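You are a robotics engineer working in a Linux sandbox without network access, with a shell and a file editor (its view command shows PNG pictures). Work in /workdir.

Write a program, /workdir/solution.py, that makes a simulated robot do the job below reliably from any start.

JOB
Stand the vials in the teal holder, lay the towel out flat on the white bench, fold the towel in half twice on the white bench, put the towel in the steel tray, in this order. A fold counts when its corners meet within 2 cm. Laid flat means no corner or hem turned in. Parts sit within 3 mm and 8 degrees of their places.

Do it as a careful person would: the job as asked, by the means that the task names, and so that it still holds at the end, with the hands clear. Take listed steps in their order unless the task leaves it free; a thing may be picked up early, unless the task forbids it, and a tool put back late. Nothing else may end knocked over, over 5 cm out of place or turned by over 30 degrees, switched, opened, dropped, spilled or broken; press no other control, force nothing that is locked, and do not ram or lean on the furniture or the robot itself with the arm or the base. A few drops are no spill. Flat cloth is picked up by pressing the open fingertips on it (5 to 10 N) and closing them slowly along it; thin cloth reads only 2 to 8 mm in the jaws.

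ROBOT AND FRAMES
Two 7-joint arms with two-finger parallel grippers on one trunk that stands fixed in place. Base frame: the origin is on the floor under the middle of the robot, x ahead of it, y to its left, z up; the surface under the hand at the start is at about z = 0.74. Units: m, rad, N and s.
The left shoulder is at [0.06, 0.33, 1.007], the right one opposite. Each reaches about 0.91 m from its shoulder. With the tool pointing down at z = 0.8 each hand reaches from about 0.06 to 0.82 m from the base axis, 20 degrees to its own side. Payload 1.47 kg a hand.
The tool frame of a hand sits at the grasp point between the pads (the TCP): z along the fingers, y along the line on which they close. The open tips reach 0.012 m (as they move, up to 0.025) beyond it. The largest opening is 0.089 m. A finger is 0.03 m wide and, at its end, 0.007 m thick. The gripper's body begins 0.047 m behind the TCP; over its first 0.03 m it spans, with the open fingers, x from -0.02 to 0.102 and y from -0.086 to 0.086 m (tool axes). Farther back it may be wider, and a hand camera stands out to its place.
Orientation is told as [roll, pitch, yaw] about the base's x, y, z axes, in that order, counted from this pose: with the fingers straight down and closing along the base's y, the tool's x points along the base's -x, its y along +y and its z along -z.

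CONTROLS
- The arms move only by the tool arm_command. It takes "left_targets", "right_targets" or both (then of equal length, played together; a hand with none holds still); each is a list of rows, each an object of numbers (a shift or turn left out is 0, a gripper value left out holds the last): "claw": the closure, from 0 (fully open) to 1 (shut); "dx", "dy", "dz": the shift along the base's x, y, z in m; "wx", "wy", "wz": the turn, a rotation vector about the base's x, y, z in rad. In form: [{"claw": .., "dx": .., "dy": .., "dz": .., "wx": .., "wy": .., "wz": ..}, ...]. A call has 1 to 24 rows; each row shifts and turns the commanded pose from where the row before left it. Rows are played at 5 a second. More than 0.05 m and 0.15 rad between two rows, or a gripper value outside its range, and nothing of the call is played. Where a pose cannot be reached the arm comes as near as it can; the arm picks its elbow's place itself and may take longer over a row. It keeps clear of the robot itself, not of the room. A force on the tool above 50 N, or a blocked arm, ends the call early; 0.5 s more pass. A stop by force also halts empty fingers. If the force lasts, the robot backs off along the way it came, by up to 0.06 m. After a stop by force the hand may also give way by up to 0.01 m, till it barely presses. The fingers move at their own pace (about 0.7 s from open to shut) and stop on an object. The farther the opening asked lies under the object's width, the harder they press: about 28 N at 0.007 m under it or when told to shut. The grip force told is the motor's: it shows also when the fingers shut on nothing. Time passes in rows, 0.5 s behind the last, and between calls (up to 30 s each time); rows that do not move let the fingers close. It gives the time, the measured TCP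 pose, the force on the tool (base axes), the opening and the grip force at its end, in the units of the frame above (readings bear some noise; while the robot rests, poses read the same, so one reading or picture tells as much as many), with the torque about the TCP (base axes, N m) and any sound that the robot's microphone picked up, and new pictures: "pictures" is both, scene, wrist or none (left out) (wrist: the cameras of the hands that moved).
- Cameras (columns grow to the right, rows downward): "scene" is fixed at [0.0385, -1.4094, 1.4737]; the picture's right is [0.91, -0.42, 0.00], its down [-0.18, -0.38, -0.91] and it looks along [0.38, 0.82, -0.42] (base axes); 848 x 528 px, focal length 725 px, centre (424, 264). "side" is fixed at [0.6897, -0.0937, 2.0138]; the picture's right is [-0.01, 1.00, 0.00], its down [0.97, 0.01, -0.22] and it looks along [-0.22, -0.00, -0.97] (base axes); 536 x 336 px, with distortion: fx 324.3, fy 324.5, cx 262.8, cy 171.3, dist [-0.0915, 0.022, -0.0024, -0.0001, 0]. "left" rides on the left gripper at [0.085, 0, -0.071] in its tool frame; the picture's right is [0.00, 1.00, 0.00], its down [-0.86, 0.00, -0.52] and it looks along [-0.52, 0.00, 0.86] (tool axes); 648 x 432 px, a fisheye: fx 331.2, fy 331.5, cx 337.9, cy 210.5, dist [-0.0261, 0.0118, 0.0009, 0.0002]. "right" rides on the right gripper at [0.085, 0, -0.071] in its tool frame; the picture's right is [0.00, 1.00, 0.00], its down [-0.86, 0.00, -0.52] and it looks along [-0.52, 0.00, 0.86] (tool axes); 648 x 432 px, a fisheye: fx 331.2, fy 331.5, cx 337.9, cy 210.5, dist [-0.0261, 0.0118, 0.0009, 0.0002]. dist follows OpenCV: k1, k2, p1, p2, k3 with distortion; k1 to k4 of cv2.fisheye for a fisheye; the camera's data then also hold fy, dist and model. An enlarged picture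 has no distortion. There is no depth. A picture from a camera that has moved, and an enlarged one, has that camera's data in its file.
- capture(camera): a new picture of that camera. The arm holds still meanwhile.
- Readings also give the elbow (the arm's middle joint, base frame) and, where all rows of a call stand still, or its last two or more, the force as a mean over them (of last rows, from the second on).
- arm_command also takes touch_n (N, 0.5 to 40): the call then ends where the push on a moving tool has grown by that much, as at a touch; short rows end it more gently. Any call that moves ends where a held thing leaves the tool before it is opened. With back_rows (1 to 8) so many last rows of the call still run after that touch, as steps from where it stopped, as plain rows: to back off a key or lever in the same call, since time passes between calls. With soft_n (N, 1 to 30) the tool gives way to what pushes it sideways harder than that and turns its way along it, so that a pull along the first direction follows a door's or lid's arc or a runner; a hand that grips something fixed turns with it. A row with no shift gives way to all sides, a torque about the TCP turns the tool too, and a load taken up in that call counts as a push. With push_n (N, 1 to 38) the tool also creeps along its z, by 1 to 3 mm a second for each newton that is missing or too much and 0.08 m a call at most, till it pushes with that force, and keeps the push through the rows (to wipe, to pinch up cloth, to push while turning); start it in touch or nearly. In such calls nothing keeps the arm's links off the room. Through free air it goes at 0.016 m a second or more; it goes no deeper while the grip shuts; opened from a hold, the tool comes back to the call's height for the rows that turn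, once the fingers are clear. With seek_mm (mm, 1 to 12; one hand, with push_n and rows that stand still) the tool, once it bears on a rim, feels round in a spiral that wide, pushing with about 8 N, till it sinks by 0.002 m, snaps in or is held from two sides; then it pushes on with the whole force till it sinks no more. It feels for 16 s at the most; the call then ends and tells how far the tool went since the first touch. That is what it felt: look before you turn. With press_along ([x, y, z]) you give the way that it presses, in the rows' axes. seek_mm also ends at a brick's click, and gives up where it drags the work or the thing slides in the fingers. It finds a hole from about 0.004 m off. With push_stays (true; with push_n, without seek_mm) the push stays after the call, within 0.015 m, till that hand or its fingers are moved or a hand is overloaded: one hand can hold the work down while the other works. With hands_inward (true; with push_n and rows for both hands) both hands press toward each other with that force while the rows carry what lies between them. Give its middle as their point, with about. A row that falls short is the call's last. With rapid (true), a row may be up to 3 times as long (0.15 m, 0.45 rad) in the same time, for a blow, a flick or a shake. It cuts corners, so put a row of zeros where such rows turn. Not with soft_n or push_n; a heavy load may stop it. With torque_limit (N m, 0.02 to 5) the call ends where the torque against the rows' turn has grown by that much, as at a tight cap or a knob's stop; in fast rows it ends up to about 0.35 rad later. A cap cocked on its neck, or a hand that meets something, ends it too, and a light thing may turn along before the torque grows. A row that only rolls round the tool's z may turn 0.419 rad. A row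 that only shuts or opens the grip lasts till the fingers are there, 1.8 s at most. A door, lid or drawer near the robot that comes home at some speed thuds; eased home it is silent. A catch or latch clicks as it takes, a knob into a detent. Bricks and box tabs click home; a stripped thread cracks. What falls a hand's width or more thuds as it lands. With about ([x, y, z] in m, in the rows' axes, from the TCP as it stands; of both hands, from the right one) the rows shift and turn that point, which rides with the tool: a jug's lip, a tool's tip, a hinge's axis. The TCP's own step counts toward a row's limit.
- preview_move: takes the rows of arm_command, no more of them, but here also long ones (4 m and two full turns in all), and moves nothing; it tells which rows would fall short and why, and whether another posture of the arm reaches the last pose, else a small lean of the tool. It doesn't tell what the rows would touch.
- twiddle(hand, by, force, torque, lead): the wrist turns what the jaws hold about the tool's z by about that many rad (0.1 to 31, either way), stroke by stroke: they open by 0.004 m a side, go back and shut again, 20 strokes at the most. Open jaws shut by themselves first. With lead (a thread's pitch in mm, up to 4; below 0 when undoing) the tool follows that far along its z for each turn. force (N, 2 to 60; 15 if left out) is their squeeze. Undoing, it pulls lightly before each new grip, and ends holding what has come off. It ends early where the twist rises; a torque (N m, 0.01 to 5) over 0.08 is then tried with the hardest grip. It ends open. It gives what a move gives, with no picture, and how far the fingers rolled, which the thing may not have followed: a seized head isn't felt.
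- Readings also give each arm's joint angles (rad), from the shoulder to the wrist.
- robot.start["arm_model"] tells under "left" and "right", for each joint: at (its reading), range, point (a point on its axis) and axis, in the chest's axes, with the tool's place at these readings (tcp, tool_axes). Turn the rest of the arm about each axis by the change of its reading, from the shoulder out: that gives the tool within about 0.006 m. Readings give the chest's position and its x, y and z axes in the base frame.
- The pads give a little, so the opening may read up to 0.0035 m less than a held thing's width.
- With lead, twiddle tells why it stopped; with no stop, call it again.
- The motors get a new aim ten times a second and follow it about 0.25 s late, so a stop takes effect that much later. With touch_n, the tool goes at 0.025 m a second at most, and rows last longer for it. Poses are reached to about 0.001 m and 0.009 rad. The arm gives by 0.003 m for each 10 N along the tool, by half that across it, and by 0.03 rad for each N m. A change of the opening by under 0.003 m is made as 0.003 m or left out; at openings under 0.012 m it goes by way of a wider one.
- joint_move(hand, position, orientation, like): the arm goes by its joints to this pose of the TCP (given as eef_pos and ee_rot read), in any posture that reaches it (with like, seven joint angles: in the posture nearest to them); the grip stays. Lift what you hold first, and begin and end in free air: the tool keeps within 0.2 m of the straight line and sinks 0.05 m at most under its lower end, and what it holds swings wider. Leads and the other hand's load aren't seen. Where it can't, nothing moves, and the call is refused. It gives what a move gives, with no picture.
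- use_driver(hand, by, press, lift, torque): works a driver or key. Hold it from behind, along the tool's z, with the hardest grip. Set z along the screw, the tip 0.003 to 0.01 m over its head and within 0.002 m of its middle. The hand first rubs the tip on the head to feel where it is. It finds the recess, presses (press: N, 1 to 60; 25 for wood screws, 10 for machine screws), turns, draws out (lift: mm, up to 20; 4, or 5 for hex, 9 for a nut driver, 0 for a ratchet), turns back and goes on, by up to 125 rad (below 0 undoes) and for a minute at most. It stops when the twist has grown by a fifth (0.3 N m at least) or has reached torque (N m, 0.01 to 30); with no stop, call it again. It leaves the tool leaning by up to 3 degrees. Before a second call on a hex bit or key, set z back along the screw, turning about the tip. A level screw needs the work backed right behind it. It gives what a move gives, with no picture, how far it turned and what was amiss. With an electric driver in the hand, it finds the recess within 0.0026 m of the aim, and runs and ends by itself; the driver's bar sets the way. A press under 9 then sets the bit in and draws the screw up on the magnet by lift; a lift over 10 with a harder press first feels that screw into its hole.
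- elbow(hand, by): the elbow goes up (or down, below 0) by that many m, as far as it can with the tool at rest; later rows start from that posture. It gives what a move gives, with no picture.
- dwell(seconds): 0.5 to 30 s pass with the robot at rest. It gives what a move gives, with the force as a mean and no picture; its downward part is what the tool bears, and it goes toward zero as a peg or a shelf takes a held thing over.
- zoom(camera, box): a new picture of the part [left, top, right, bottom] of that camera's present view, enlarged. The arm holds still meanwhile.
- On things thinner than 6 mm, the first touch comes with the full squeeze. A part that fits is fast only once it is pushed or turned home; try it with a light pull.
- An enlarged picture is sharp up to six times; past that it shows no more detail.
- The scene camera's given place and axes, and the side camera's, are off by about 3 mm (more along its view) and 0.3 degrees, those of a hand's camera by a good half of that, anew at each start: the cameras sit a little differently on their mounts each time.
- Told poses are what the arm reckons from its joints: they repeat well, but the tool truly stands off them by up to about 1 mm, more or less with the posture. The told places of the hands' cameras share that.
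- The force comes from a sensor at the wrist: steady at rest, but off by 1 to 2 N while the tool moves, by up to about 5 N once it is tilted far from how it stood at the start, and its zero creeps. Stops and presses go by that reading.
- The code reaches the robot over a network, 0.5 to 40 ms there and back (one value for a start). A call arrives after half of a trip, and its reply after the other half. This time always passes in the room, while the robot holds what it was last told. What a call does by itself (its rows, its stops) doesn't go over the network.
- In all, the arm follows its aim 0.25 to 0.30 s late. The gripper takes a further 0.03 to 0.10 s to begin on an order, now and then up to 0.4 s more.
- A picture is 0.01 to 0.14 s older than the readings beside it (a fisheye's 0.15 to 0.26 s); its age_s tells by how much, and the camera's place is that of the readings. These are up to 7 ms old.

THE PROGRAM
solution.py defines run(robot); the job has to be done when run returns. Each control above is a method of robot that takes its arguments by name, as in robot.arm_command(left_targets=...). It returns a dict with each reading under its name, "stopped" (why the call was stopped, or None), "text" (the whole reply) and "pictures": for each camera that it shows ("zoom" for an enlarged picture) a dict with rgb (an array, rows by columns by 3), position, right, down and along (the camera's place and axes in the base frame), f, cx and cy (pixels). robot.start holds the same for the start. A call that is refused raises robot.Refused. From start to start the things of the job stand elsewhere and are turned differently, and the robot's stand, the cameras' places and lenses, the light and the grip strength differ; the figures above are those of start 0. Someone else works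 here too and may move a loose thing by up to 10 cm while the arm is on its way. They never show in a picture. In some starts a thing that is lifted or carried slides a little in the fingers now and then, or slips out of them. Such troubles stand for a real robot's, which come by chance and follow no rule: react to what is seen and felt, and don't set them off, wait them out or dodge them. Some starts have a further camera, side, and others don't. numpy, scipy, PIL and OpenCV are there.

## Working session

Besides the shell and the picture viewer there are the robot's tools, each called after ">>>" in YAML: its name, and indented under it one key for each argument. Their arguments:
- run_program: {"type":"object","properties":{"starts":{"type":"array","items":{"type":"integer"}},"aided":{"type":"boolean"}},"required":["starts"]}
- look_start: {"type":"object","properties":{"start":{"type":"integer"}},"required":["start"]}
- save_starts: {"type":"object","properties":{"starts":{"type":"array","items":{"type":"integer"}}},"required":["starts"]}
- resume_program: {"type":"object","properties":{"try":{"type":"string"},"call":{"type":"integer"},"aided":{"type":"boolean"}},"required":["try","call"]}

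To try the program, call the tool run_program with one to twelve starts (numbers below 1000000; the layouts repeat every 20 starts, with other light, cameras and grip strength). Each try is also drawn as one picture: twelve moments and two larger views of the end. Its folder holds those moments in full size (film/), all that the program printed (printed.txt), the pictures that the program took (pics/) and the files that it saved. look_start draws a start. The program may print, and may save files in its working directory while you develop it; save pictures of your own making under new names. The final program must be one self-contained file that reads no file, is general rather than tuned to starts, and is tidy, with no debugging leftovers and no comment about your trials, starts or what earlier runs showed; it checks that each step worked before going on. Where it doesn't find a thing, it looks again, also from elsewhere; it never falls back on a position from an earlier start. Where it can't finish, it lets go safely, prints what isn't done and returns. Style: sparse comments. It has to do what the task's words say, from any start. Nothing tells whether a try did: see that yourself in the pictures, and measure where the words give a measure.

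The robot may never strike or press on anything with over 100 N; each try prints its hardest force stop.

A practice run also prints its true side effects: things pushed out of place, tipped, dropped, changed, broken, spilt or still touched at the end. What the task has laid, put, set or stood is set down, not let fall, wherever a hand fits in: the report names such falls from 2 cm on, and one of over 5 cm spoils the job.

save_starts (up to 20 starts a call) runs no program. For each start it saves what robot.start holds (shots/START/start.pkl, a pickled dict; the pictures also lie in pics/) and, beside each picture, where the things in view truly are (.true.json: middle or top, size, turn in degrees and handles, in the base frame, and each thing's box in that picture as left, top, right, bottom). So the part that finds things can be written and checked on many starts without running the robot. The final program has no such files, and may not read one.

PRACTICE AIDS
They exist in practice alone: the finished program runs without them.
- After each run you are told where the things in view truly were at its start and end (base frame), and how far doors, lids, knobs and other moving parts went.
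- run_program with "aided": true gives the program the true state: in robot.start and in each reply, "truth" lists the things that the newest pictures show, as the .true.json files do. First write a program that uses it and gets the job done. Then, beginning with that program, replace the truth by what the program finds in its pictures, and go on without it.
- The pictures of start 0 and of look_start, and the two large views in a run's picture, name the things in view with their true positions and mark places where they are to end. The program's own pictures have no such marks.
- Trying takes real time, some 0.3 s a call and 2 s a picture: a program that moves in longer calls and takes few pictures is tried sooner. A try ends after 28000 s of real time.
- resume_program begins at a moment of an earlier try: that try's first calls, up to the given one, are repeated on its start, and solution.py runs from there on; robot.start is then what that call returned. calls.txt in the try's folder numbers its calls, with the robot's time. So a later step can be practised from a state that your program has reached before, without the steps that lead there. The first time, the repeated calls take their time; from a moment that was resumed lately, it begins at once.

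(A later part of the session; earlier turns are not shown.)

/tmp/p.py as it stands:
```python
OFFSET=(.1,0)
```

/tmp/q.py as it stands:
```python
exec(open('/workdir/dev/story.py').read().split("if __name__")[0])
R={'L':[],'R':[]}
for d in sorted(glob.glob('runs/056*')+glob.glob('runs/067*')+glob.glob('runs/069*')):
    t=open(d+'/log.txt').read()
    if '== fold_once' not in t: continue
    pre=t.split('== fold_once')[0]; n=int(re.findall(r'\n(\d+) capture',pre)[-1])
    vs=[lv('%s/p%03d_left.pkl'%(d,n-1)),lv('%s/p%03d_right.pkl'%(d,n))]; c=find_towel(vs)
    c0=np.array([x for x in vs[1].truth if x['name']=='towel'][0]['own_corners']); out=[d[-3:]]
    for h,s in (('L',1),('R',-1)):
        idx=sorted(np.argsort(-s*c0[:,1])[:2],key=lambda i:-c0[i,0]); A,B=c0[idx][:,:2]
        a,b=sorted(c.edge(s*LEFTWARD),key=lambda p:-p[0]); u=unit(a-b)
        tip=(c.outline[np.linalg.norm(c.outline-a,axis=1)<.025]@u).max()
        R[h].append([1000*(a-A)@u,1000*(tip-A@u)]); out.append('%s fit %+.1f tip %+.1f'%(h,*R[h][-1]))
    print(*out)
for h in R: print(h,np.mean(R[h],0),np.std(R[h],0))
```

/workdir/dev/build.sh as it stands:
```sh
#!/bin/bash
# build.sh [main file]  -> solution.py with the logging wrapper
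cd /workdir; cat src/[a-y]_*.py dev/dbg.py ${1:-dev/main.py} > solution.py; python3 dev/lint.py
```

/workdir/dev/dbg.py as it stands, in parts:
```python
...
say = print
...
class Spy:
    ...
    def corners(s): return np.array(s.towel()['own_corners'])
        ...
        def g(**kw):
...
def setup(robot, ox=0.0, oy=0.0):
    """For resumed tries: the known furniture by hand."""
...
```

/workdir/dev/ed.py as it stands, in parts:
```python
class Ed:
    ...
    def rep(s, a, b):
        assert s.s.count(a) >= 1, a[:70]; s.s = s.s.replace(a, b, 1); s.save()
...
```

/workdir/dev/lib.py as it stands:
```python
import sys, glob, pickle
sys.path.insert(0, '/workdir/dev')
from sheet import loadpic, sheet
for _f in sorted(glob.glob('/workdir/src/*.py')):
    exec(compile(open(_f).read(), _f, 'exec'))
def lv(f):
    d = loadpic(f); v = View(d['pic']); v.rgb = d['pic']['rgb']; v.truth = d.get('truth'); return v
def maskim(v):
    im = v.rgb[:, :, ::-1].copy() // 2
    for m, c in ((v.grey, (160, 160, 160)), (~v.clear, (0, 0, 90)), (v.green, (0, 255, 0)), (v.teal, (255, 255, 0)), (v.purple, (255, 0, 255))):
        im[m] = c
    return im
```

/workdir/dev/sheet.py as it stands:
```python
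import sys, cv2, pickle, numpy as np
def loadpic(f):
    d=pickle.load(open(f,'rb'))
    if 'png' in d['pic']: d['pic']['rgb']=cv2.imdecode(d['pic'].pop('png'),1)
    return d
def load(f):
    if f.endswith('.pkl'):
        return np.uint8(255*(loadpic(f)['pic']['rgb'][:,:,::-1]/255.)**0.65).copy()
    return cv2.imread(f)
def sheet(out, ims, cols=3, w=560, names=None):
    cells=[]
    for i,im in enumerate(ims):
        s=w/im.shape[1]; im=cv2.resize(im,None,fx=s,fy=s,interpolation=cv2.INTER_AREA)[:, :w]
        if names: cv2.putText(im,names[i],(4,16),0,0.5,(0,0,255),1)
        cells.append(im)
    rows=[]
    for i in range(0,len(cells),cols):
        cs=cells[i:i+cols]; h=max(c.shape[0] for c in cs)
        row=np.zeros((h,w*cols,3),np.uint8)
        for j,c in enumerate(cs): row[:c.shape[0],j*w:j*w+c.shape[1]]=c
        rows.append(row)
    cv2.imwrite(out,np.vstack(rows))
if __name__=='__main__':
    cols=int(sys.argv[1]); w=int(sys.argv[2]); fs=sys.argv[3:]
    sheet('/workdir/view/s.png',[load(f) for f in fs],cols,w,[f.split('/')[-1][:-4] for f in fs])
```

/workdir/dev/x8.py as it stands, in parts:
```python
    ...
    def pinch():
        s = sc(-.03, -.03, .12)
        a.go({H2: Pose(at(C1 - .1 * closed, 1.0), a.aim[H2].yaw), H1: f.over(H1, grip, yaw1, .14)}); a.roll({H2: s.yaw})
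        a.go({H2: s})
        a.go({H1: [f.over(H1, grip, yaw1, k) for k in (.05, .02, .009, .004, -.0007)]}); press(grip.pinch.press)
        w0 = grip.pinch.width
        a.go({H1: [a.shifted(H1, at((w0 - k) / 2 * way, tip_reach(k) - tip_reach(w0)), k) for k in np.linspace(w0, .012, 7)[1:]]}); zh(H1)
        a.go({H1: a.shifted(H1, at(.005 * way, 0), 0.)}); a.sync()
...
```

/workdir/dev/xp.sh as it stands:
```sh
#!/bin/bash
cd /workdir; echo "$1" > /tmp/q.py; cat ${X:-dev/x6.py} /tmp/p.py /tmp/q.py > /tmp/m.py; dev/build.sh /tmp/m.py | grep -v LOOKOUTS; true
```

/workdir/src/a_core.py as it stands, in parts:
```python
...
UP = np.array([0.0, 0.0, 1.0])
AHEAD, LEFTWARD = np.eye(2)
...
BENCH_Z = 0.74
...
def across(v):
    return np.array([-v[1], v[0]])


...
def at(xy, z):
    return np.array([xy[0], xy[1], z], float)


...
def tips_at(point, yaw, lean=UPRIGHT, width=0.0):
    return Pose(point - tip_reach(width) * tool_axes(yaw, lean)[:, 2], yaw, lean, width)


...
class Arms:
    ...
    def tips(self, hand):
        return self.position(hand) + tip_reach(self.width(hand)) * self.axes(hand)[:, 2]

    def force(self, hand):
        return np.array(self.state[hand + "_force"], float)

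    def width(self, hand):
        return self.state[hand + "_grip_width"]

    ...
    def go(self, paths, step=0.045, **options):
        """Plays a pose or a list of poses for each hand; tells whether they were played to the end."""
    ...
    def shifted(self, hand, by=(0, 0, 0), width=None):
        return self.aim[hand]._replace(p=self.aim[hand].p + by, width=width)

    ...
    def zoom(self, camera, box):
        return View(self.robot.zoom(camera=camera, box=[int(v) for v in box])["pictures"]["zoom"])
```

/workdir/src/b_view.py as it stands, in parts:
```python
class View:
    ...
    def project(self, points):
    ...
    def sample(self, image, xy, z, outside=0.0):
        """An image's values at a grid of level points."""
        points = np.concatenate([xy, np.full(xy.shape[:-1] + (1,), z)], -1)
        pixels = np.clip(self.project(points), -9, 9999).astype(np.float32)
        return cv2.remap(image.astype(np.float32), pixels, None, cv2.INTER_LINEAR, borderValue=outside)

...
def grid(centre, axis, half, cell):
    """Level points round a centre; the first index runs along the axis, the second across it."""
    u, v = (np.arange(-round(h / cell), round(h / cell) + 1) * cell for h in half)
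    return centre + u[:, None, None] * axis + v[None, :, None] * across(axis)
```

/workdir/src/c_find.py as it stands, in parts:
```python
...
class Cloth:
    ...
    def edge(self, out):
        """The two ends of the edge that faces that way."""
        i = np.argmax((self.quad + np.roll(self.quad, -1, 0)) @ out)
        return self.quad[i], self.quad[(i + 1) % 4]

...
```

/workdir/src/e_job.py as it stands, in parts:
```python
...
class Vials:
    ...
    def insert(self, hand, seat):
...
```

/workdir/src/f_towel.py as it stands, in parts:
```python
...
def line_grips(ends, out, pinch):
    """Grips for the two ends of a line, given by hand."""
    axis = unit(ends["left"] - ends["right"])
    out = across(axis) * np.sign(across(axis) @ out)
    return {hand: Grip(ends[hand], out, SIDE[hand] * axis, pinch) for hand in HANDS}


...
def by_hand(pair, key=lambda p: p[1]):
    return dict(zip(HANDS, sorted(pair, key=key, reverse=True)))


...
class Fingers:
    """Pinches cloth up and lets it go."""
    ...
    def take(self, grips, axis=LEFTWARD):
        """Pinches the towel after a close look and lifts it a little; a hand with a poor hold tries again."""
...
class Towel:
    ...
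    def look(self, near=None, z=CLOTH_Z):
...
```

```bash
cd /workdir && cat > dev/x20.py <<'E'

def run(robot):
    global CREASE, PEEK
    r, a, b, t = setup(robot, OX, OY)
    f = t.fingers
    CREASE = PIN
    t.look(np.array([.57 + OX / 3, 0.01]))
    c0 = r.corners()
    sv = a.look('scene')
    def shot():
        if SHOTS: a.zoom('right', [338 - 110, 255 - 110, 338 + 110, 255 + 40])
    def close(self, grips):
        arms = self.arms; g = grips['right']
        for _ in range(4):
            e = arms.force('right')[2] - g.pinch.press
            if abs(e) < 1.5: break
            arms.go({'right': arms.shifted('right', e * 0.0005 * UP)})
        shot(); w0 = g.pinch.width; out = ['M%s' % np.round(arms.state['right_moment'], 3)[:2]]
        for share in SHARES:
            w = share * g.pinch.width
            arms.go({'right': arms.shifted('right', at(ASYM * (w0 - w) / 2 * g.out, RISE * (w0 - w)), width=w)}); w0 = w
            out.append('%.1f/g%.0f/F%.0f/M%.2f' % (1000 * arms.width('right'), arms.state['right_grip_force'], arms.force('right')[2], arms.state['right_moment'][1])); shot()
        say(*out)
    Fingers.close = close
    grips = line_grips(by_hand(t.cloth.edge(-AHEAD)), -AHEAD, CREASE)
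    f.take({'right': grips['right']})
    way = -grips['right'].out; left = across(way); held, yaw = a.tips('right')[:2], a.aim['right'].yaw
    a.go({'right': [tips_at(at(held + forward * way + 0.004 * left, BENCH_Z + height), yaw, 0.25 * way + tilt * left)
                  for forward, height, tilt in ((0.004, 0.025, 0.12), (0.01, 0.045, 0.2))]}, step=0.01)
    a.zoom('right', [338 - 110, 255 - 110, 338 + 110, 255 + 40])
    u = sv.project(a.tips('right') + [.03, .04, -0.02]); a.zoom('scene', [u[0] - 54, u[1] - 40, u[0] + 54, u[1] + 40])
    d = (r.corners() - c0) * 1000; o = np.argsort(c0[:, 2])
    say('w %.1f' % (1000 * a.width('right')), 'bottom', d[o[:2]].mean(0).round(), 'top-bottom', (d[o[2:]].mean(0) - d[o[:2]].mean(0)).round())
E
echo "OX,OY=0,.1; SHOTS=1; ASYM=0; RISE=0; SHARES=(.62,.32,0); PIN=Pinch(.038,.026,.11,.016,.005,7.)" > /tmp/p.py; X=dev/x20.py dev/xp.sh ""; grep -n "^13[0-3] " runs/070_start461/log.txt | cut -c1-80
```

```text
183:130 arm_command 1s t=248.5 L n2 [0.5757,0.1605,1.1408] r[0.0,0.0,-1.57] F[-0
184:131 capture 1s {'camera': 'left'} [[0.657,0.095,0.751],[0.649,0.092,0.755],[
185:132 capture 1s {'camera': 'right'} [[0.657,0.095,0.751],[0.649,0.092,0.755],
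188:133 zoom 1s {'camera': 'scene','box': [215,208,388,352]} [[0.657,0.095,0.751
```

>>> resume_program:
  try: "070_start461"
  call: 133
  aided: true

```text
start 461: the program ran to its end; ended at 267 s after 19 calls; force stops 0; side effects: ac towel is still touched; picture: runs/071_start461/film.png
truly, at the start (base frame, m): spore vial middle [0.261, 0.34, 0.774], turned -90.0 degrees; spore vial middle [0.261, 0.295, 0.774], turned -90.0 degrees; spore vial middle [0.261, 0.25, 0.774], turned -90.0 degrees; towel middle [0.473, 0.29, 0.761], its own corners [[0.473, 0.268, 0.741], [0.423, 0.167, 0.75], [0.546, 0.321, 0.741], [0.496, 0.436, 0.741]], 24% lying open; white bench top [0.543, -0.005, 0.74], turned -90.0 degrees; tray top [0.427, -0.315, 0.744], turned -90.0 degrees
truly, at the end (base frame, m): spore vial middle [0.284, -0.271, 0.774], turned -111.0 degrees; spore vial middle [0.284, -0.316, 0.774], turned -91.0 degrees; spore vial middle [0.284, -0.361, 0.774], turned -90.0 degrees; towel middle [0.564, 0.004, 0.75], its own corners [[0.653, 0.081, 0.75], [0.642, 0.077, 0.755], [0.649, 0.087, 0.741], [0.651, 0.093, 0.741]], 24% lying open; white bench top [0.543, -0.005, 0.74], turned -90.0 degrees; tray top [0.427, -0.315, 0.744], turned -90.0 degrees; steel tray middle [0.409, -0.315, 0.76], turned -90.0 degrees; box of autoclave pouches middle [0.814, -0.335, 0.765], turned -87.0 degrees
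M[-0.05  0.2 ] 22.6/g3/F6/M-0.02 12.9/g4/F7/M-0.04 6.2/g9/F7/M-0.08
w 2.3 bottom [ -3. -11.   0.] top-bottom [-3. -3. -1.]
```

```bash
cd /workdir && python3 dev/sheet.py 3 520 runs/071_start461/p*zoom.pkl
```

```text
(no output)
```

View /workdir/view/s.png

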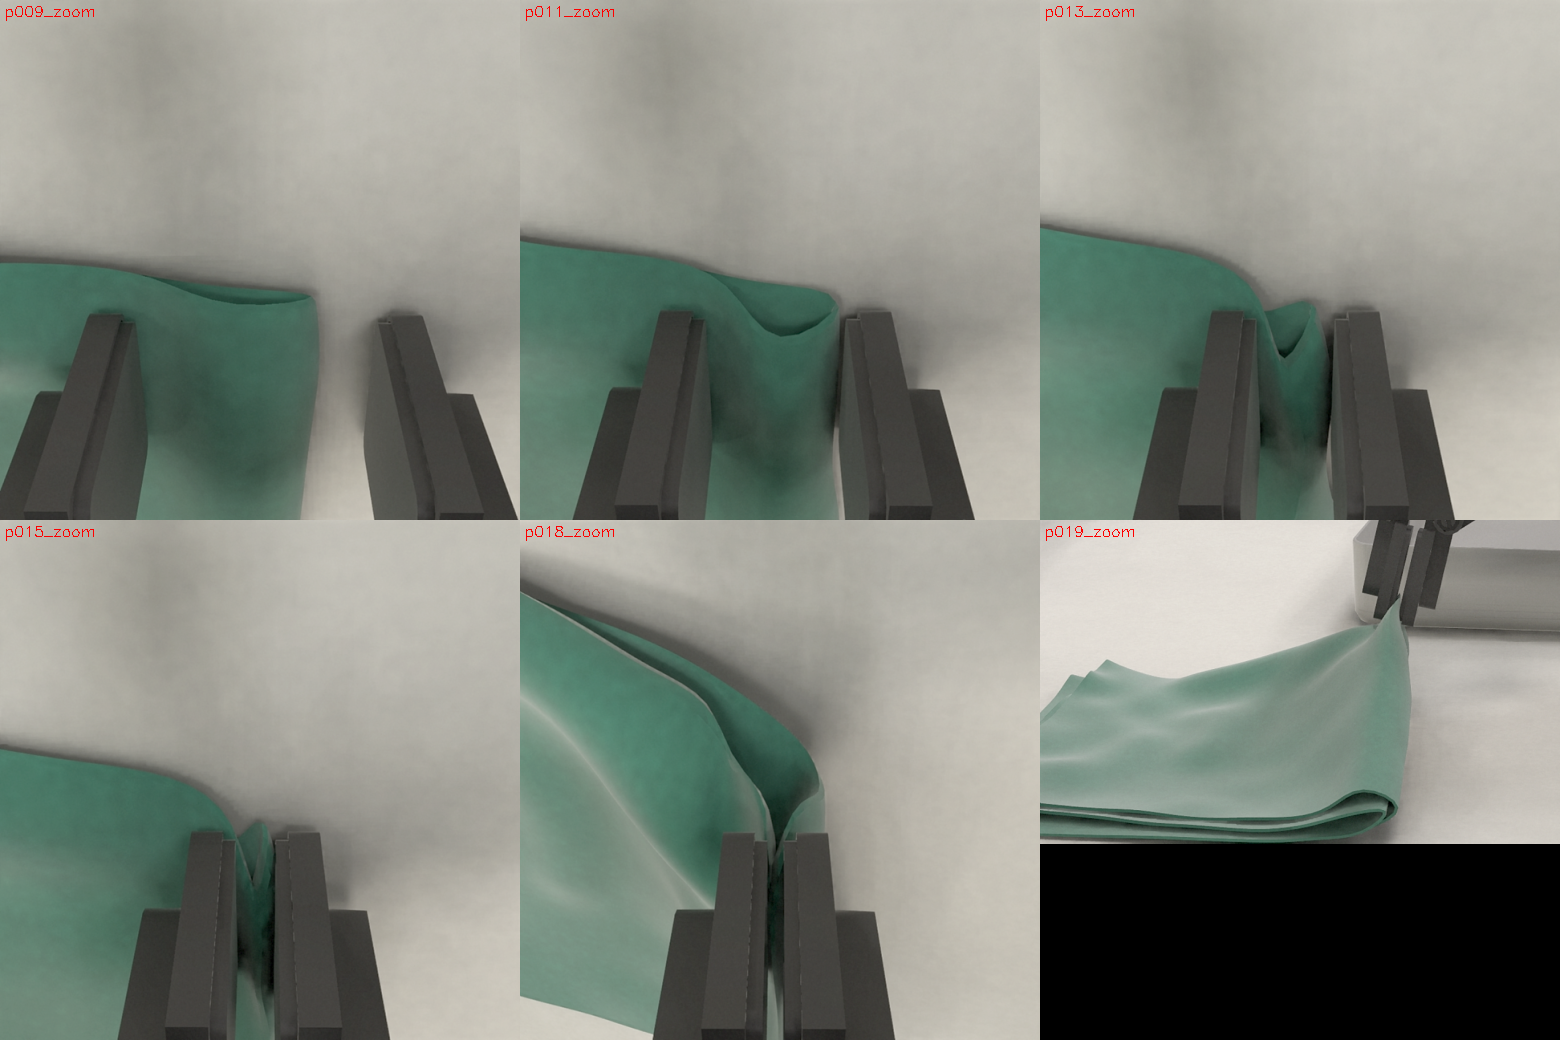

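```bash
cd /workdir && X=dev/x20.py dev/xp.sh "ASYM=-1.4; SHARES=(.7,.45,.25,0); PIN=Pinch(.030,.014,.10,.012,.005,6.)"
```

```text
(no output)
```

>>> resume_program:
  try: "070_start461"
  call: 133
  aided: true

```text
start 461: the program ran to its end; ended at 287 s after 51 calls; force stops 0; side effects: none; picture: runs/072_start461/film.png
truly, at the start (base frame, m): spore vial middle [0.261, 0.34, 0.774], turned -90.0 degrees; spore vial middle [0.261, 0.295, 0.774], turned -90.0 degrees; spore vial middle [0.261, 0.25, 0.774], turned -90.0 degrees; towel middle [0.473, 0.29, 0.761], its own corners [[0.473, 0.268, 0.741], [0.423, 0.167, 0.75], [0.546, 0.321, 0.741], [0.496, 0.436, 0.741]], 24% lying open; white bench top [0.543, -0.005, 0.74], turned -90.0 degrees; tray top [0.427, -0.315, 0.744], turned -90.0 degrees
truly, at the end (base frame, m): spore vial middle [0.284, -0.271, 0.774], turned -111.0 degrees; spore vial middle [0.284, -0.316, 0.774], turned -91.0 degrees; spore vial middle [0.284, -0.361, 0.774], turned -90.0 degrees; towel middle [0.564, 0.008, 0.743], its own corners [[0.654, 0.088, 0.751], [0.645, 0.085, 0.755], [0.649, 0.091, 0.741], [0.651, 0.097, 0.741]], 26% lying open; white bench top [0.543, -0.005, 0.74], turned -90.0 degrees; tray top [0.427, -0.315, 0.744], turned -90.0 degrees; steel tray middle [0.409, -0.315, 0.76], turned -90.0 degrees; box of autoclave pouches middle [0.814, -0.335, 0.765], turned -87.0 degrees
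M[ 0.   -0.07] 20.7/g0/F6/M-0.02 10.9/g1/F8/M-0.01 7.0/g4/F9/M0.05 7.0/g4/F8/M0.02
M[0.   0.17] 21.1/g0/F7/M0.12 13.3/g0/F6/M0.05 6.6/g0/F4/M0.07 0.0/g11/F4/M0.06
M[-0.03  0.12] 20.3/g1/F5/M0.12 10.5/g0/F4/M0.06 5.5/g0/F2/M0.04 0.0/g18/F1/M0.03
w 0.0 bottom [-3. -7.  0.] top-bottom [-1.  0.  0.]
```

```bash
cd /workdir && X=dev/x20.py dev/xp.sh "ASYM=-1.; SHARES=(.7,.5,.25,0); PIN=Pinch(.036,.021,.07,.012,.005,9.)"
```

```text
(no output)
```

>>> resume_program:
  try: "070_start461"
  call: 133
  aided: true

```text
start 461: the program ran to its end; ended at 263 s after 21 calls; force stops 0; side effects: ac towel is still touched; picture: runs/073_start461/film.png
truly, at the start (base frame, m): spore vial middle [0.261, 0.34, 0.774], turned -90.0 degrees; spore vial middle [0.261, 0.295, 0.774], turned -90.0 degrees; spore vial middle [0.261, 0.25, 0.774], turned -90.0 degrees; towel middle [0.473, 0.29, 0.761], its own corners [[0.473, 0.268, 0.741], [0.423, 0.167, 0.75], [0.546, 0.321, 0.741], [0.496, 0.436, 0.741]], 24% lying open; white bench top [0.543, -0.005, 0.74], turned -90.0 degrees; tray top [0.427, -0.315, 0.744], turned -90.0 degrees
truly, at the end (base frame, m): spore vial middle [0.284, -0.271, 0.774], turned -111.0 degrees; spore vial middle [0.284, -0.316, 0.774], turned -91.0 degrees; spore vial middle [0.284, -0.361, 0.774], turned -90.0 degrees; towel middle [0.574, 0.006, 0.747], its own corners [[0.654, 0.093, 0.75], [0.644, 0.089, 0.755], [0.649, 0.098, 0.741], [0.65, 0.104, 0.741]], 25% lying open; white bench top [0.543, -0.005, 0.74], turned -90.0 degrees; tray top [0.427, -0.315, 0.744], turned -90.0 degrees; steel tray middle [0.409, -0.315, 0.76], turned -90.0 degrees; box of autoclave pouches middle [0.814, -0.335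, 0.765], turned -87.0 degrees
M[-0.07  0.1 ] 25.7/g1/F7/M-0.06 17.2/g6/F10/M-0.06 9.0/g5/F10/M-0.02 9.0/g5/F9/M0.01
w 2.3 bottom [-3.  0.  0.] top-bottom [-1. -3. -1.]
```

```bash
cd /workdir && ls -d runs/07*_start461*; python3 dev/sheet.py 7 280 $(for d in $(ls -dt runs/07*_start461* | head -2 | tac); do ls $d/p*zoom.pkl; done)
```

```text
runs/070_start461
runs/071_start461
runs/072_start461
runs/073_start461
```

View /workdir/view/s.png

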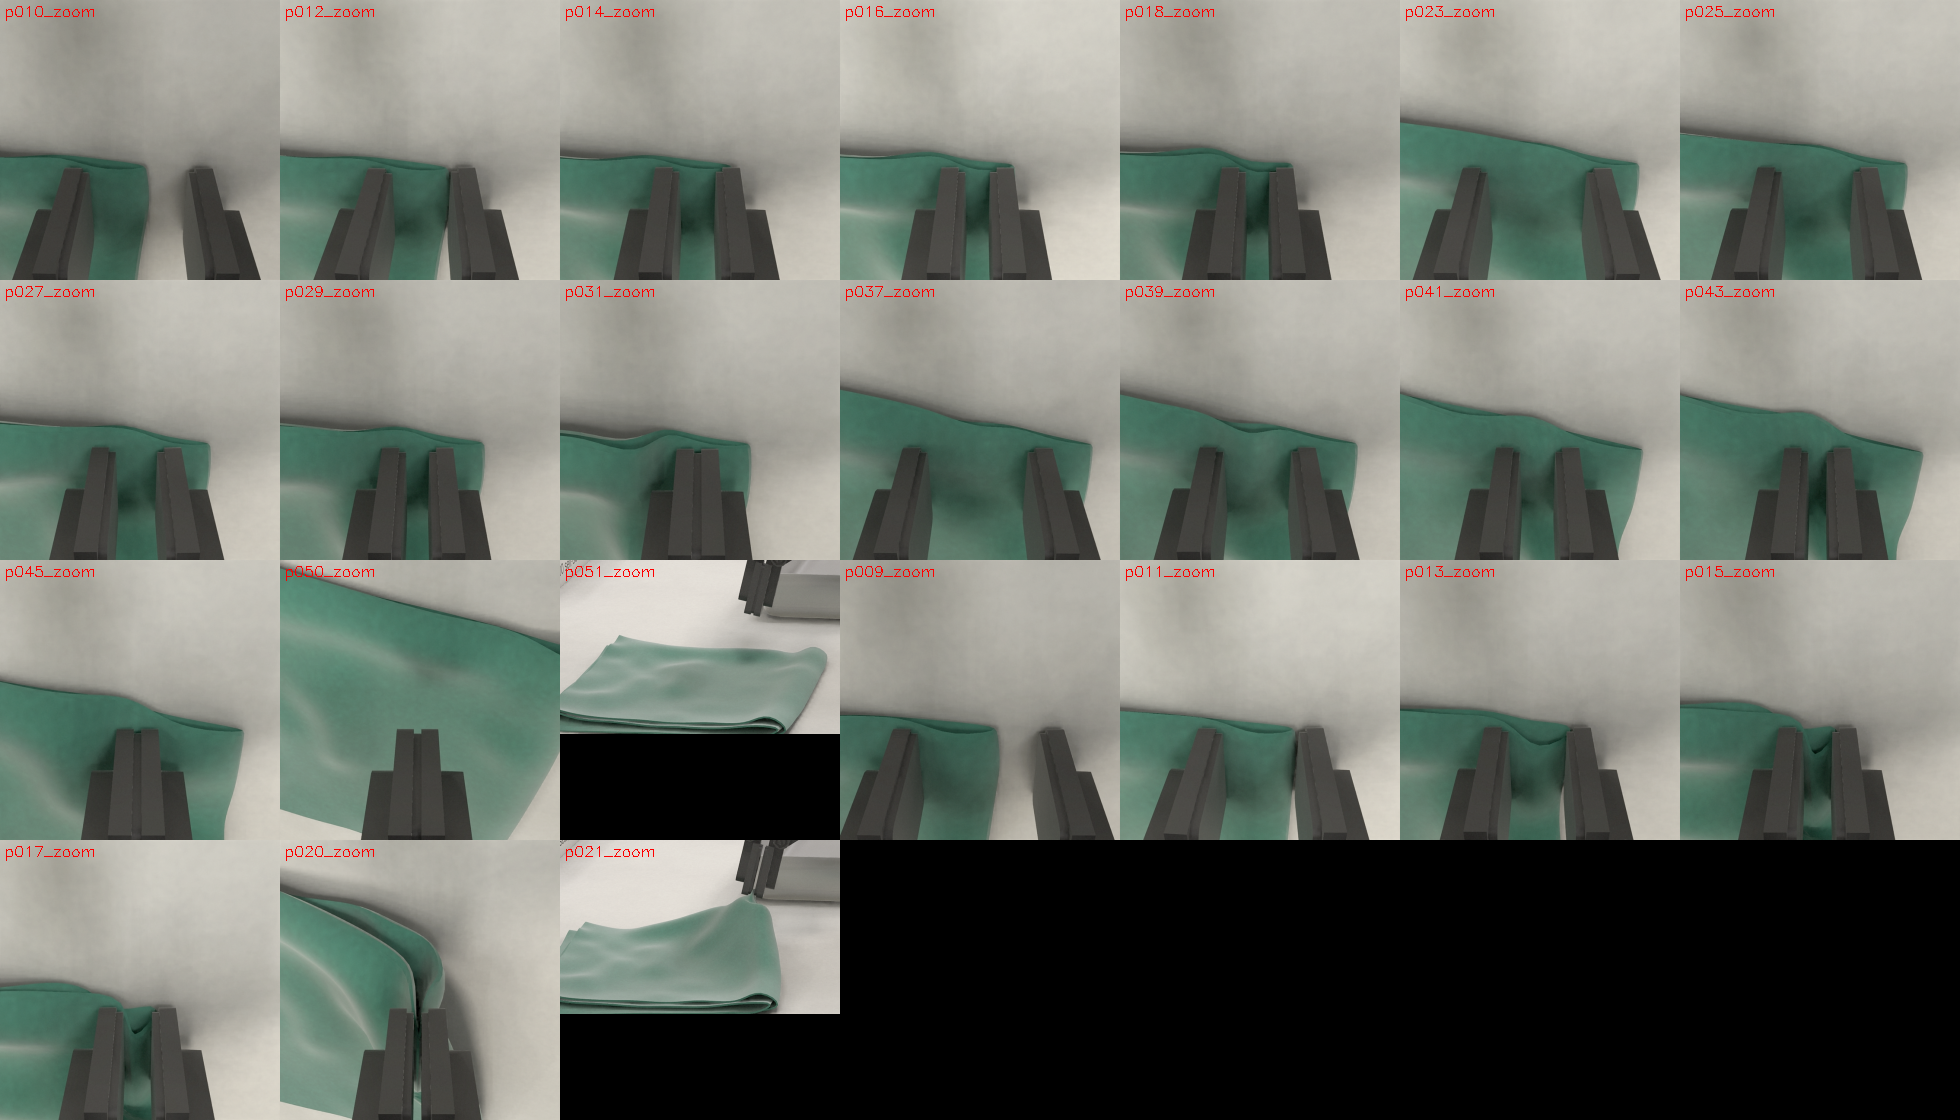

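```bash
cd /workdir && X=dev/x20.py dev/xp.sh "OY=0"; grep -B4 "== stow" runs/070_start465/log.txt | cut -c1-60
```

```text
  #   TRUE n130 open 0.26 top 0.758 [[0.666, 0.096, 0.748], 
131 zoom 1s {'camera': 'scene','box': [268,229,420,356]} [[0
  #   peek lying 131 [0.016, 0.0164]
  #   TRUE n131 open 0.26 top 0.758 [[0.666, 0.096, 0.748], 
  # == stow
```

>>> resume_program:
  try: "070_start465"
  call: 130
  aided: true

```text
start 465: the program ran to its end; ended at 249 s after 19 calls; force stops 0; side effects: ac towel is still touched; picture: runs/074_start465/film.png
truly, at the start (base frame, m): spore vial middle [0.261, 0.24, 0.774], turned -90.0 degrees; spore vial middle [0.261, 0.195, 0.774], turned -90.0 degrees; spore vial middle [0.261, 0.15, 0.774], turned -90.0 degrees; towel middle [0.473, 0.19, 0.761], its own corners [[0.473, 0.168, 0.741], [0.423, 0.067, 0.75], [0.546, 0.221, 0.741], [0.496, 0.336, 0.741]], 24% lying open; white bench top [0.543, -0.105, 0.74], turned -90.0 degrees; tray top [0.427, -0.415, 0.744], turned -90.0 degrees; steel tray middle [0.409, -0.415, 0.76], turned -90.0 degrees
truly, at the end (base frame, m): spore vial middle [0.284, -0.37, 0.774], turned -63.0 degrees; spore vial middle [0.284, -0.415, 0.774], turned -89.0 degrees; spore vial middle [0.284, -0.461, 0.774], turned -89.0 degrees; towel middle [0.565, 0.004, 0.752], its own corners [[0.655, 0.08, 0.749], [0.647, 0.087, 0.751], [0.651, 0.08, 0.741], [0.654, 0.082, 0.742]], 23% lying open; white bench top [0.543, -0.105, 0.74], turned -90.0 degrees; tray top [0.427, -0.415, 0.744], turned -90.0 degrees; steel tray middle [0.409, -0.415, 0.76], turned -90.0 degrees; measuring flask middle [0.809, 0.295, 0.845], turned -80.0 degrees
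M[-0.05  0.19] 23.9/g0/F6/M0.01 13.2/g4/F5/M-0.01 6.9/g24/F10/M-0.03
w 4.8 bottom [-10. -16.   0.] top-bottom [-1.  0.  1.]
```

```bash
cd /workdir && python3 dev/sheet.py 3 440 $(ls -dt runs/07* | head -1)/p*zoom.pkl
```

```text
(no output)
```

View /workdir/view/s.png

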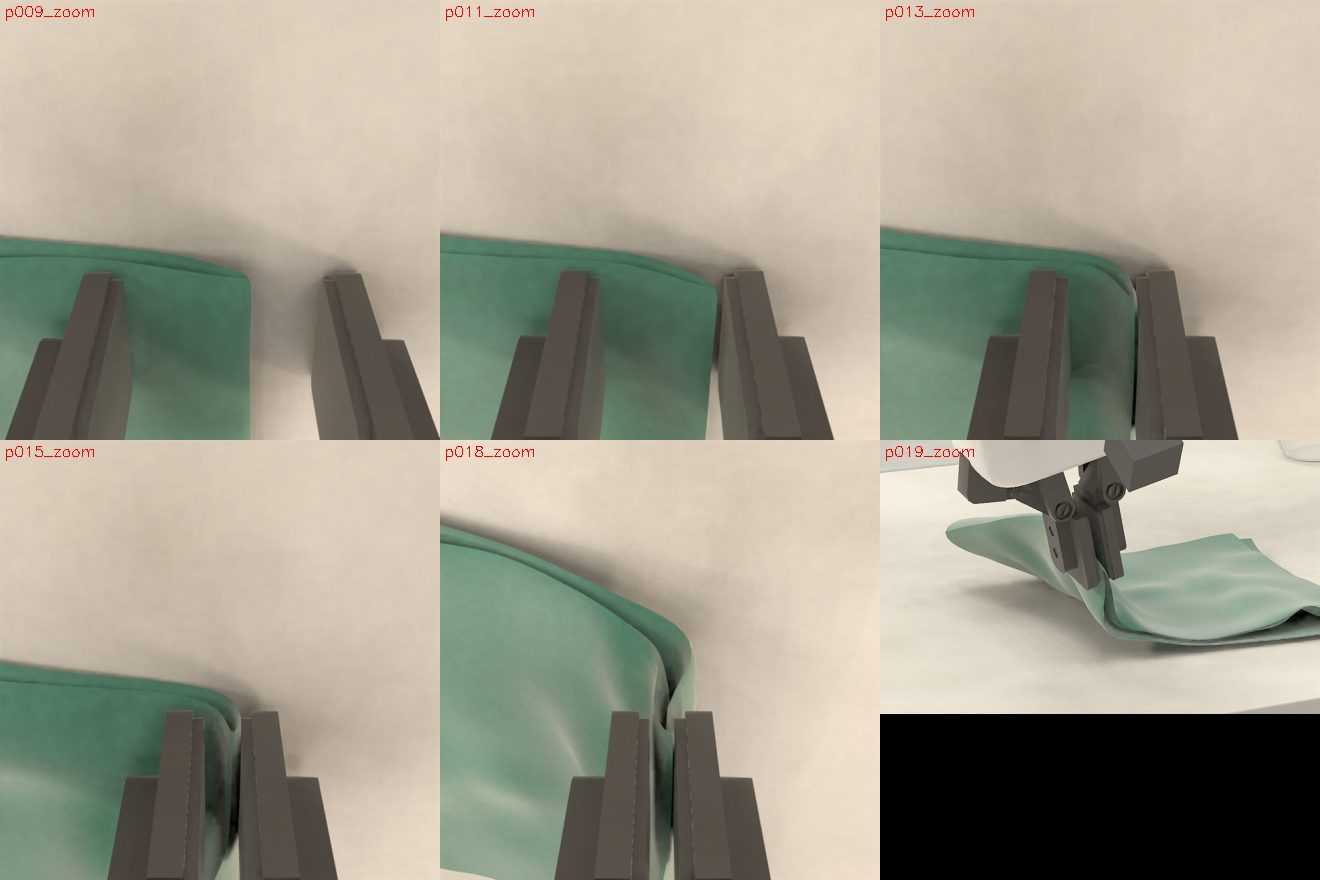

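```bash
cd /workdir && python3 - <<'E'
import sys; sys.path.insert(0,'dev')
from ed import Ed
e=Ed('dev/x20.py')
e.rep("        for share in SHARES:", "        if DRAG: arms.go({'right': arms.shifted('right', at(-DRAG * g.out, 0))}, step=.003); shot()\n        for share in SHARES:")
E
cat dev/ed.py; echo "DRAG=0" >> /tmp/p.py; X=dev/x20.py dev/xp.sh "DRAG=.008; PIN=Pinch(.040,.021,.09,.016,.005,7.)"
```

```text
class Ed:
    def __init__(s, p): s.p = '/workdir/' + p; s.s = open(s.p).read()
    def rep(s, a, b):
        assert s.s.count(a) >= 1, a[:70]; s.s = s.s.replace(a, b, 1); s.save()
    def between(s, a, b, new):
        i = s.s.index(a); j = s.s.index(b, i) if b else len(s.s); s.s = s.s[:i] + new + s.s[j:]; s.save()
    def save(s): open(s.p, 'w').write(s.s)
```

>>> resume_program:
  try: "070_start461"
  call: 133
  aided: true

```text
start 461: the program ran to its end; ended at 264 s after 21 calls; force stops 0; side effects: ac towel is still touched; picture: runs/075_start461/film.png
truly, at the start (base frame, m): spore vial middle [0.261, 0.34, 0.774], turned -90.0 degrees; spore vial middle [0.261, 0.295, 0.774], turned -90.0 degrees; spore vial middle [0.261, 0.25, 0.774], turned -90.0 degrees; towel middle [0.473, 0.29, 0.761], its own corners [[0.473, 0.268, 0.741], [0.423, 0.167, 0.75], [0.546, 0.321, 0.741], [0.496, 0.436, 0.741]], 24% lying open; white bench top [0.543, -0.005, 0.74], turned -90.0 degrees; tray top [0.427, -0.315, 0.744], turned -90.0 degrees
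truly, at the end (base frame, m): spore vial middle [0.284, -0.271, 0.774], turned -111.0 degrees; spore vial middle [0.284, -0.316, 0.774], turned -91.0 degrees; spore vial middle [0.284, -0.361, 0.774], turned -90.0 degrees; towel middle [0.561, 0.001, 0.754], its own corners [[0.63, 0.088, 0.75], [0.621, 0.084, 0.754], [0.63, 0.097, 0.741], [0.63, 0.103, 0.741]], 23% lying open; white bench top [0.543, -0.005, 0.74], turned -90.0 degrees; tray top [0.427, -0.315, 0.744], turned -90.0 degrees; steel tray middle [0.409, -0.315, 0.76], turned -90.0 degrees; box of autoclave pouches middle [0.814, -0.335, 0.765], turned -87.0 degrees
M[-0.04  0.18] 25.7/g0/F6/M-0.04 12.1/g6/F7/M-0.05 3.1/g26/F7/M-0.01
w 2.7 bottom [-23.  -1.   0.] top-bottom [-5. -6. -1.]
```

```bash
cd /workdir && X=dev/x20.py dev/xp.sh "OY=0; DRAG=.008; PIN=Pinch(.040,.021,.09,.016,.005,7.)"
```

```text
(no output)
```

>>> resume_program:
  try: "070_start465"
  call: 130
  aided: true

```text
start 465: the program ran to its end; ended at 250 s after 21 calls; force stops 0; side effects: ac towel is still touched; picture: runs/076_start465/film.png
truly, at the start (base frame, m): spore vial middle [0.261, 0.24, 0.774], turned -90.0 degrees; spore vial middle [0.261, 0.195, 0.774], turned -90.0 degrees; spore vial middle [0.261, 0.15, 0.774], turned -90.0 degrees; towel middle [0.473, 0.19, 0.761], its own corners [[0.473, 0.168, 0.741], [0.423, 0.067, 0.75], [0.546, 0.221, 0.741], [0.496, 0.336, 0.741]], 24% lying open; white bench top [0.543, -0.105, 0.74], turned -90.0 degrees; tray top [0.427, -0.415, 0.744], turned -90.0 degrees; steel tray middle [0.409, -0.415, 0.76], turned -90.0 degrees
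truly, at the end (base frame, m): spore vial middle [0.284, -0.37, 0.774], turned -63.0 degrees; spore vial middle [0.284, -0.415, 0.774], turned -89.0 degrees; spore vial middle [0.284, -0.461, 0.774], turned -89.0 degrees; towel middle [0.57, 0.007, 0.751], its own corners [[0.656, 0.089, 0.748], [0.647, 0.095, 0.751], [0.651, 0.088, 0.741], [0.654, 0.09, 0.742]], 23% lying open; white bench top [0.543, -0.105, 0.74], turned -90.0 degrees; tray top [0.427, -0.415, 0.744], turned -90.0 degrees; steel tray middle [0.409, -0.415, 0.76], turned -90.0 degrees; measuring flask middle [0.809, 0.295, 0.845], turned -80.0 degrees
M[-0.01  0.14] 25.2/g1/F7/M0.00 12.7/g1/F6/M-0.04 4.3/g27/F6/M-0.05
w 4.1 bottom [-10.  -8.   0.] top-bottom [0. 1. 0.]
```

```bash
cd /workdir && python3 dev/sheet.py 7 270 $(for d in $(ls -dt runs/07* | head -2 | tac); do ls $d/p*zoom.pkl; done)
```

```text
(no output)
```

View /workdir/view/s.png

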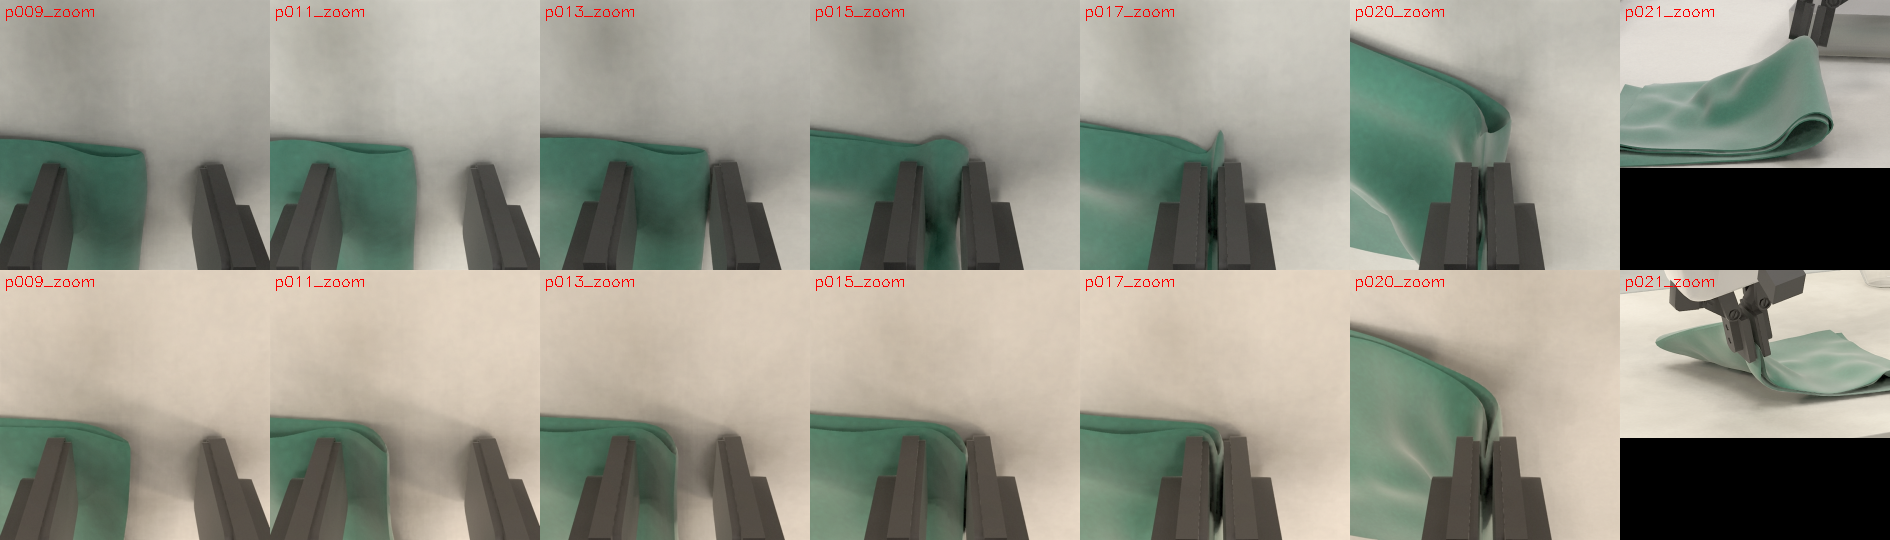

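```bash
cd /workdir; cat > /tmp/v.py <<'E'
import sys,re; sys.path.insert(0,'/workdir/dev')
from lib import *
ims=[];names=[]
for d in sys.argv[1:]:
    t=open(d+'/log.txt').read()
    if '== stow' not in t: continue
    pre,post=t.split('== stow')[:2]
    n=int(re.findall(r'(\d+) capture \S+ \{.camera.: .right',pre)[-1]); v=lv('%s/p%03d_right.pkl'%(d,n))
    q=np.array(eval(re.findall(r'quad (\[\[.*?\]\])',pre)[-1]))
    g=grid(q.mean(0),np.array([0,-1.]),(.11,.11),.0007)
    im=v.sample(v.rgb[:,:,1],g,.744); lo,hi=np.percentile(im[60:-60,60:-60],[1,99]); m=(lo+hi)/2
    im=np.uint8(np.clip((im-m)*255/(.6*m)+128,0,255))
    ims.append(np.dstack([im]*3)); names.append(d[-3:]+' '+re.findall(r'widths \[(.*?)\]',post)[0])
sheet('/workdir/view/s.png',ims,5,330,names)
E
python3 /tmp/v.py runs/070* runs/069*; python3 dev/flips.py runs/069* | cut -d'|' -f3- | cut -c1-200
```

```text
 D2,6 | z25,21 w2.9,2.4 s165-182 r3 m7 D18 [[2,-2,16,6],[2,-2,-4,0],[2,0,2,6]] | w4.3 z3,7 w6.0,4.3 s178-182 r2 m7 D17 [[4,-4,10,5],[0,0,2,2],[2,0,9,10]] DONE
 D7,9 | z30,23 w2.8,2.4 s175-182 r2 m7 D10 [[3,-3,5,0],[1,-1,-1,3],[1,0,3,9]] | w4.0 z4,11 w6.0,4.0 s176-181 r2 m4 D12 [[4,-4,6,2],[1,-1,-2,-5],[2,0,3,9]] DONE
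 D6,13 | z29,23 w2.7,2.4 s178-185 r3 m5 D13 [[3,-3,2,-3],[0,0,-4,1],[1,0,4,12]] | w2.4 w4.1 z8,13 w0.0,3.5 z8,13 w0.0,3.5 z8,13 w0.0,3.5 s130-209 r25 m16 D25 [[2,-2,0,-12],[0,0,-18,-16],[1,0,7,12]] FA
 D3,5 | z26,34 w2.8,2.4 s165-187 r3 m7 D23 [[0,0,13,22],[2,-2,-4,-4],[1,0,4,0]] | w4.6 z6,1 w11.5,4.6 z6,1 w4.6,4.6 !168 right hand out of reach,appr !169 right hand out of reach,appr !170 right hand 
 D7,17 | z23,24 w2.7,2.5 s177-188 r2 m7 D25 [[3,-3,-5,-6],[-8,8,14,16],[2,0,4,5]] | !131 stopped in row 1 (right hand w2.5 w4.0 z8,9 w10.0,4.0 z8,10 w9.5,4.0 z8,11 w4.5,4.0 s174-188 r2 m14 D30 [[2,-2,
 D5,6 | z24,20 w2.9,2.5 s170-184 r3 m9 D11 [[2,-2,8,1],[2,-2,0,4],[2,0,5,7]] | w4.0 z9,11 w4.7,4.0 s176-186 r3 m10 D15 [[3,-3,6,0],[0,0,-6,-4],[1,0,9,10]] DONE
 D4,5 | z27,23 w2.9,2.4 s167-182 r2 m5 D19 [[0,0,18,12],[0,0,2,2],[0,1,1,3]] | w4.5 z2,5 w5.1,4.5 s174-187 r3 m12 D15 [[-3,3,4,2],[2,-2,12,10],[0,0,4,6]] DONE

 D5,7 | z22,19 w2.7,2.4 s175-186 r3 m9 D12 [[2,-2,5,-1],[2,-2,-8,-4],[1,0,7,9]] | w2.4 w4.9 z9,12 w5.9,4.9 s177-183 r2 m4 D10 [[3,-3,4,-2],[0,0,-2,2],[2,0,7,9]] DONE
 D3,5 | z27,21 w2.7,2.4 s179-184 r2 m4 D13 [[1,-1,4,-5],[2,-2,2,6],[1,0,5,10]] | w4.4 z7,11 w6.0,4.4 s179-189 r2 m7 D9 [[2,-2,4,-1],[0,0,4,3],[2,0,6,8]] DONE
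 D4,7 | z21,21 w2.9,2.4 s177-182 r2 m4 D10 [[2,-2,-2,-4],[0,0,0,2],[1,0,7,9]] | w4.8 z8,10 w5.9,4.8 s180-181 r2 m6 D10 [[3,-3,2,1],[0,0,-2,0],[2,0,5,9]] DONE
 D5,7 | z23,20 w2.9,2.3 s178-184 r3 m5 D13 [[2,-2,0,-6],[0,0,2,6],[2,0,10,11]] | w4.4 z13,13 w6.4,4.4 s174-187 r4 m9 D13 [[2,-2,6,-2],[0,0,-4,-5],[2,0,10,11]] DONE
```

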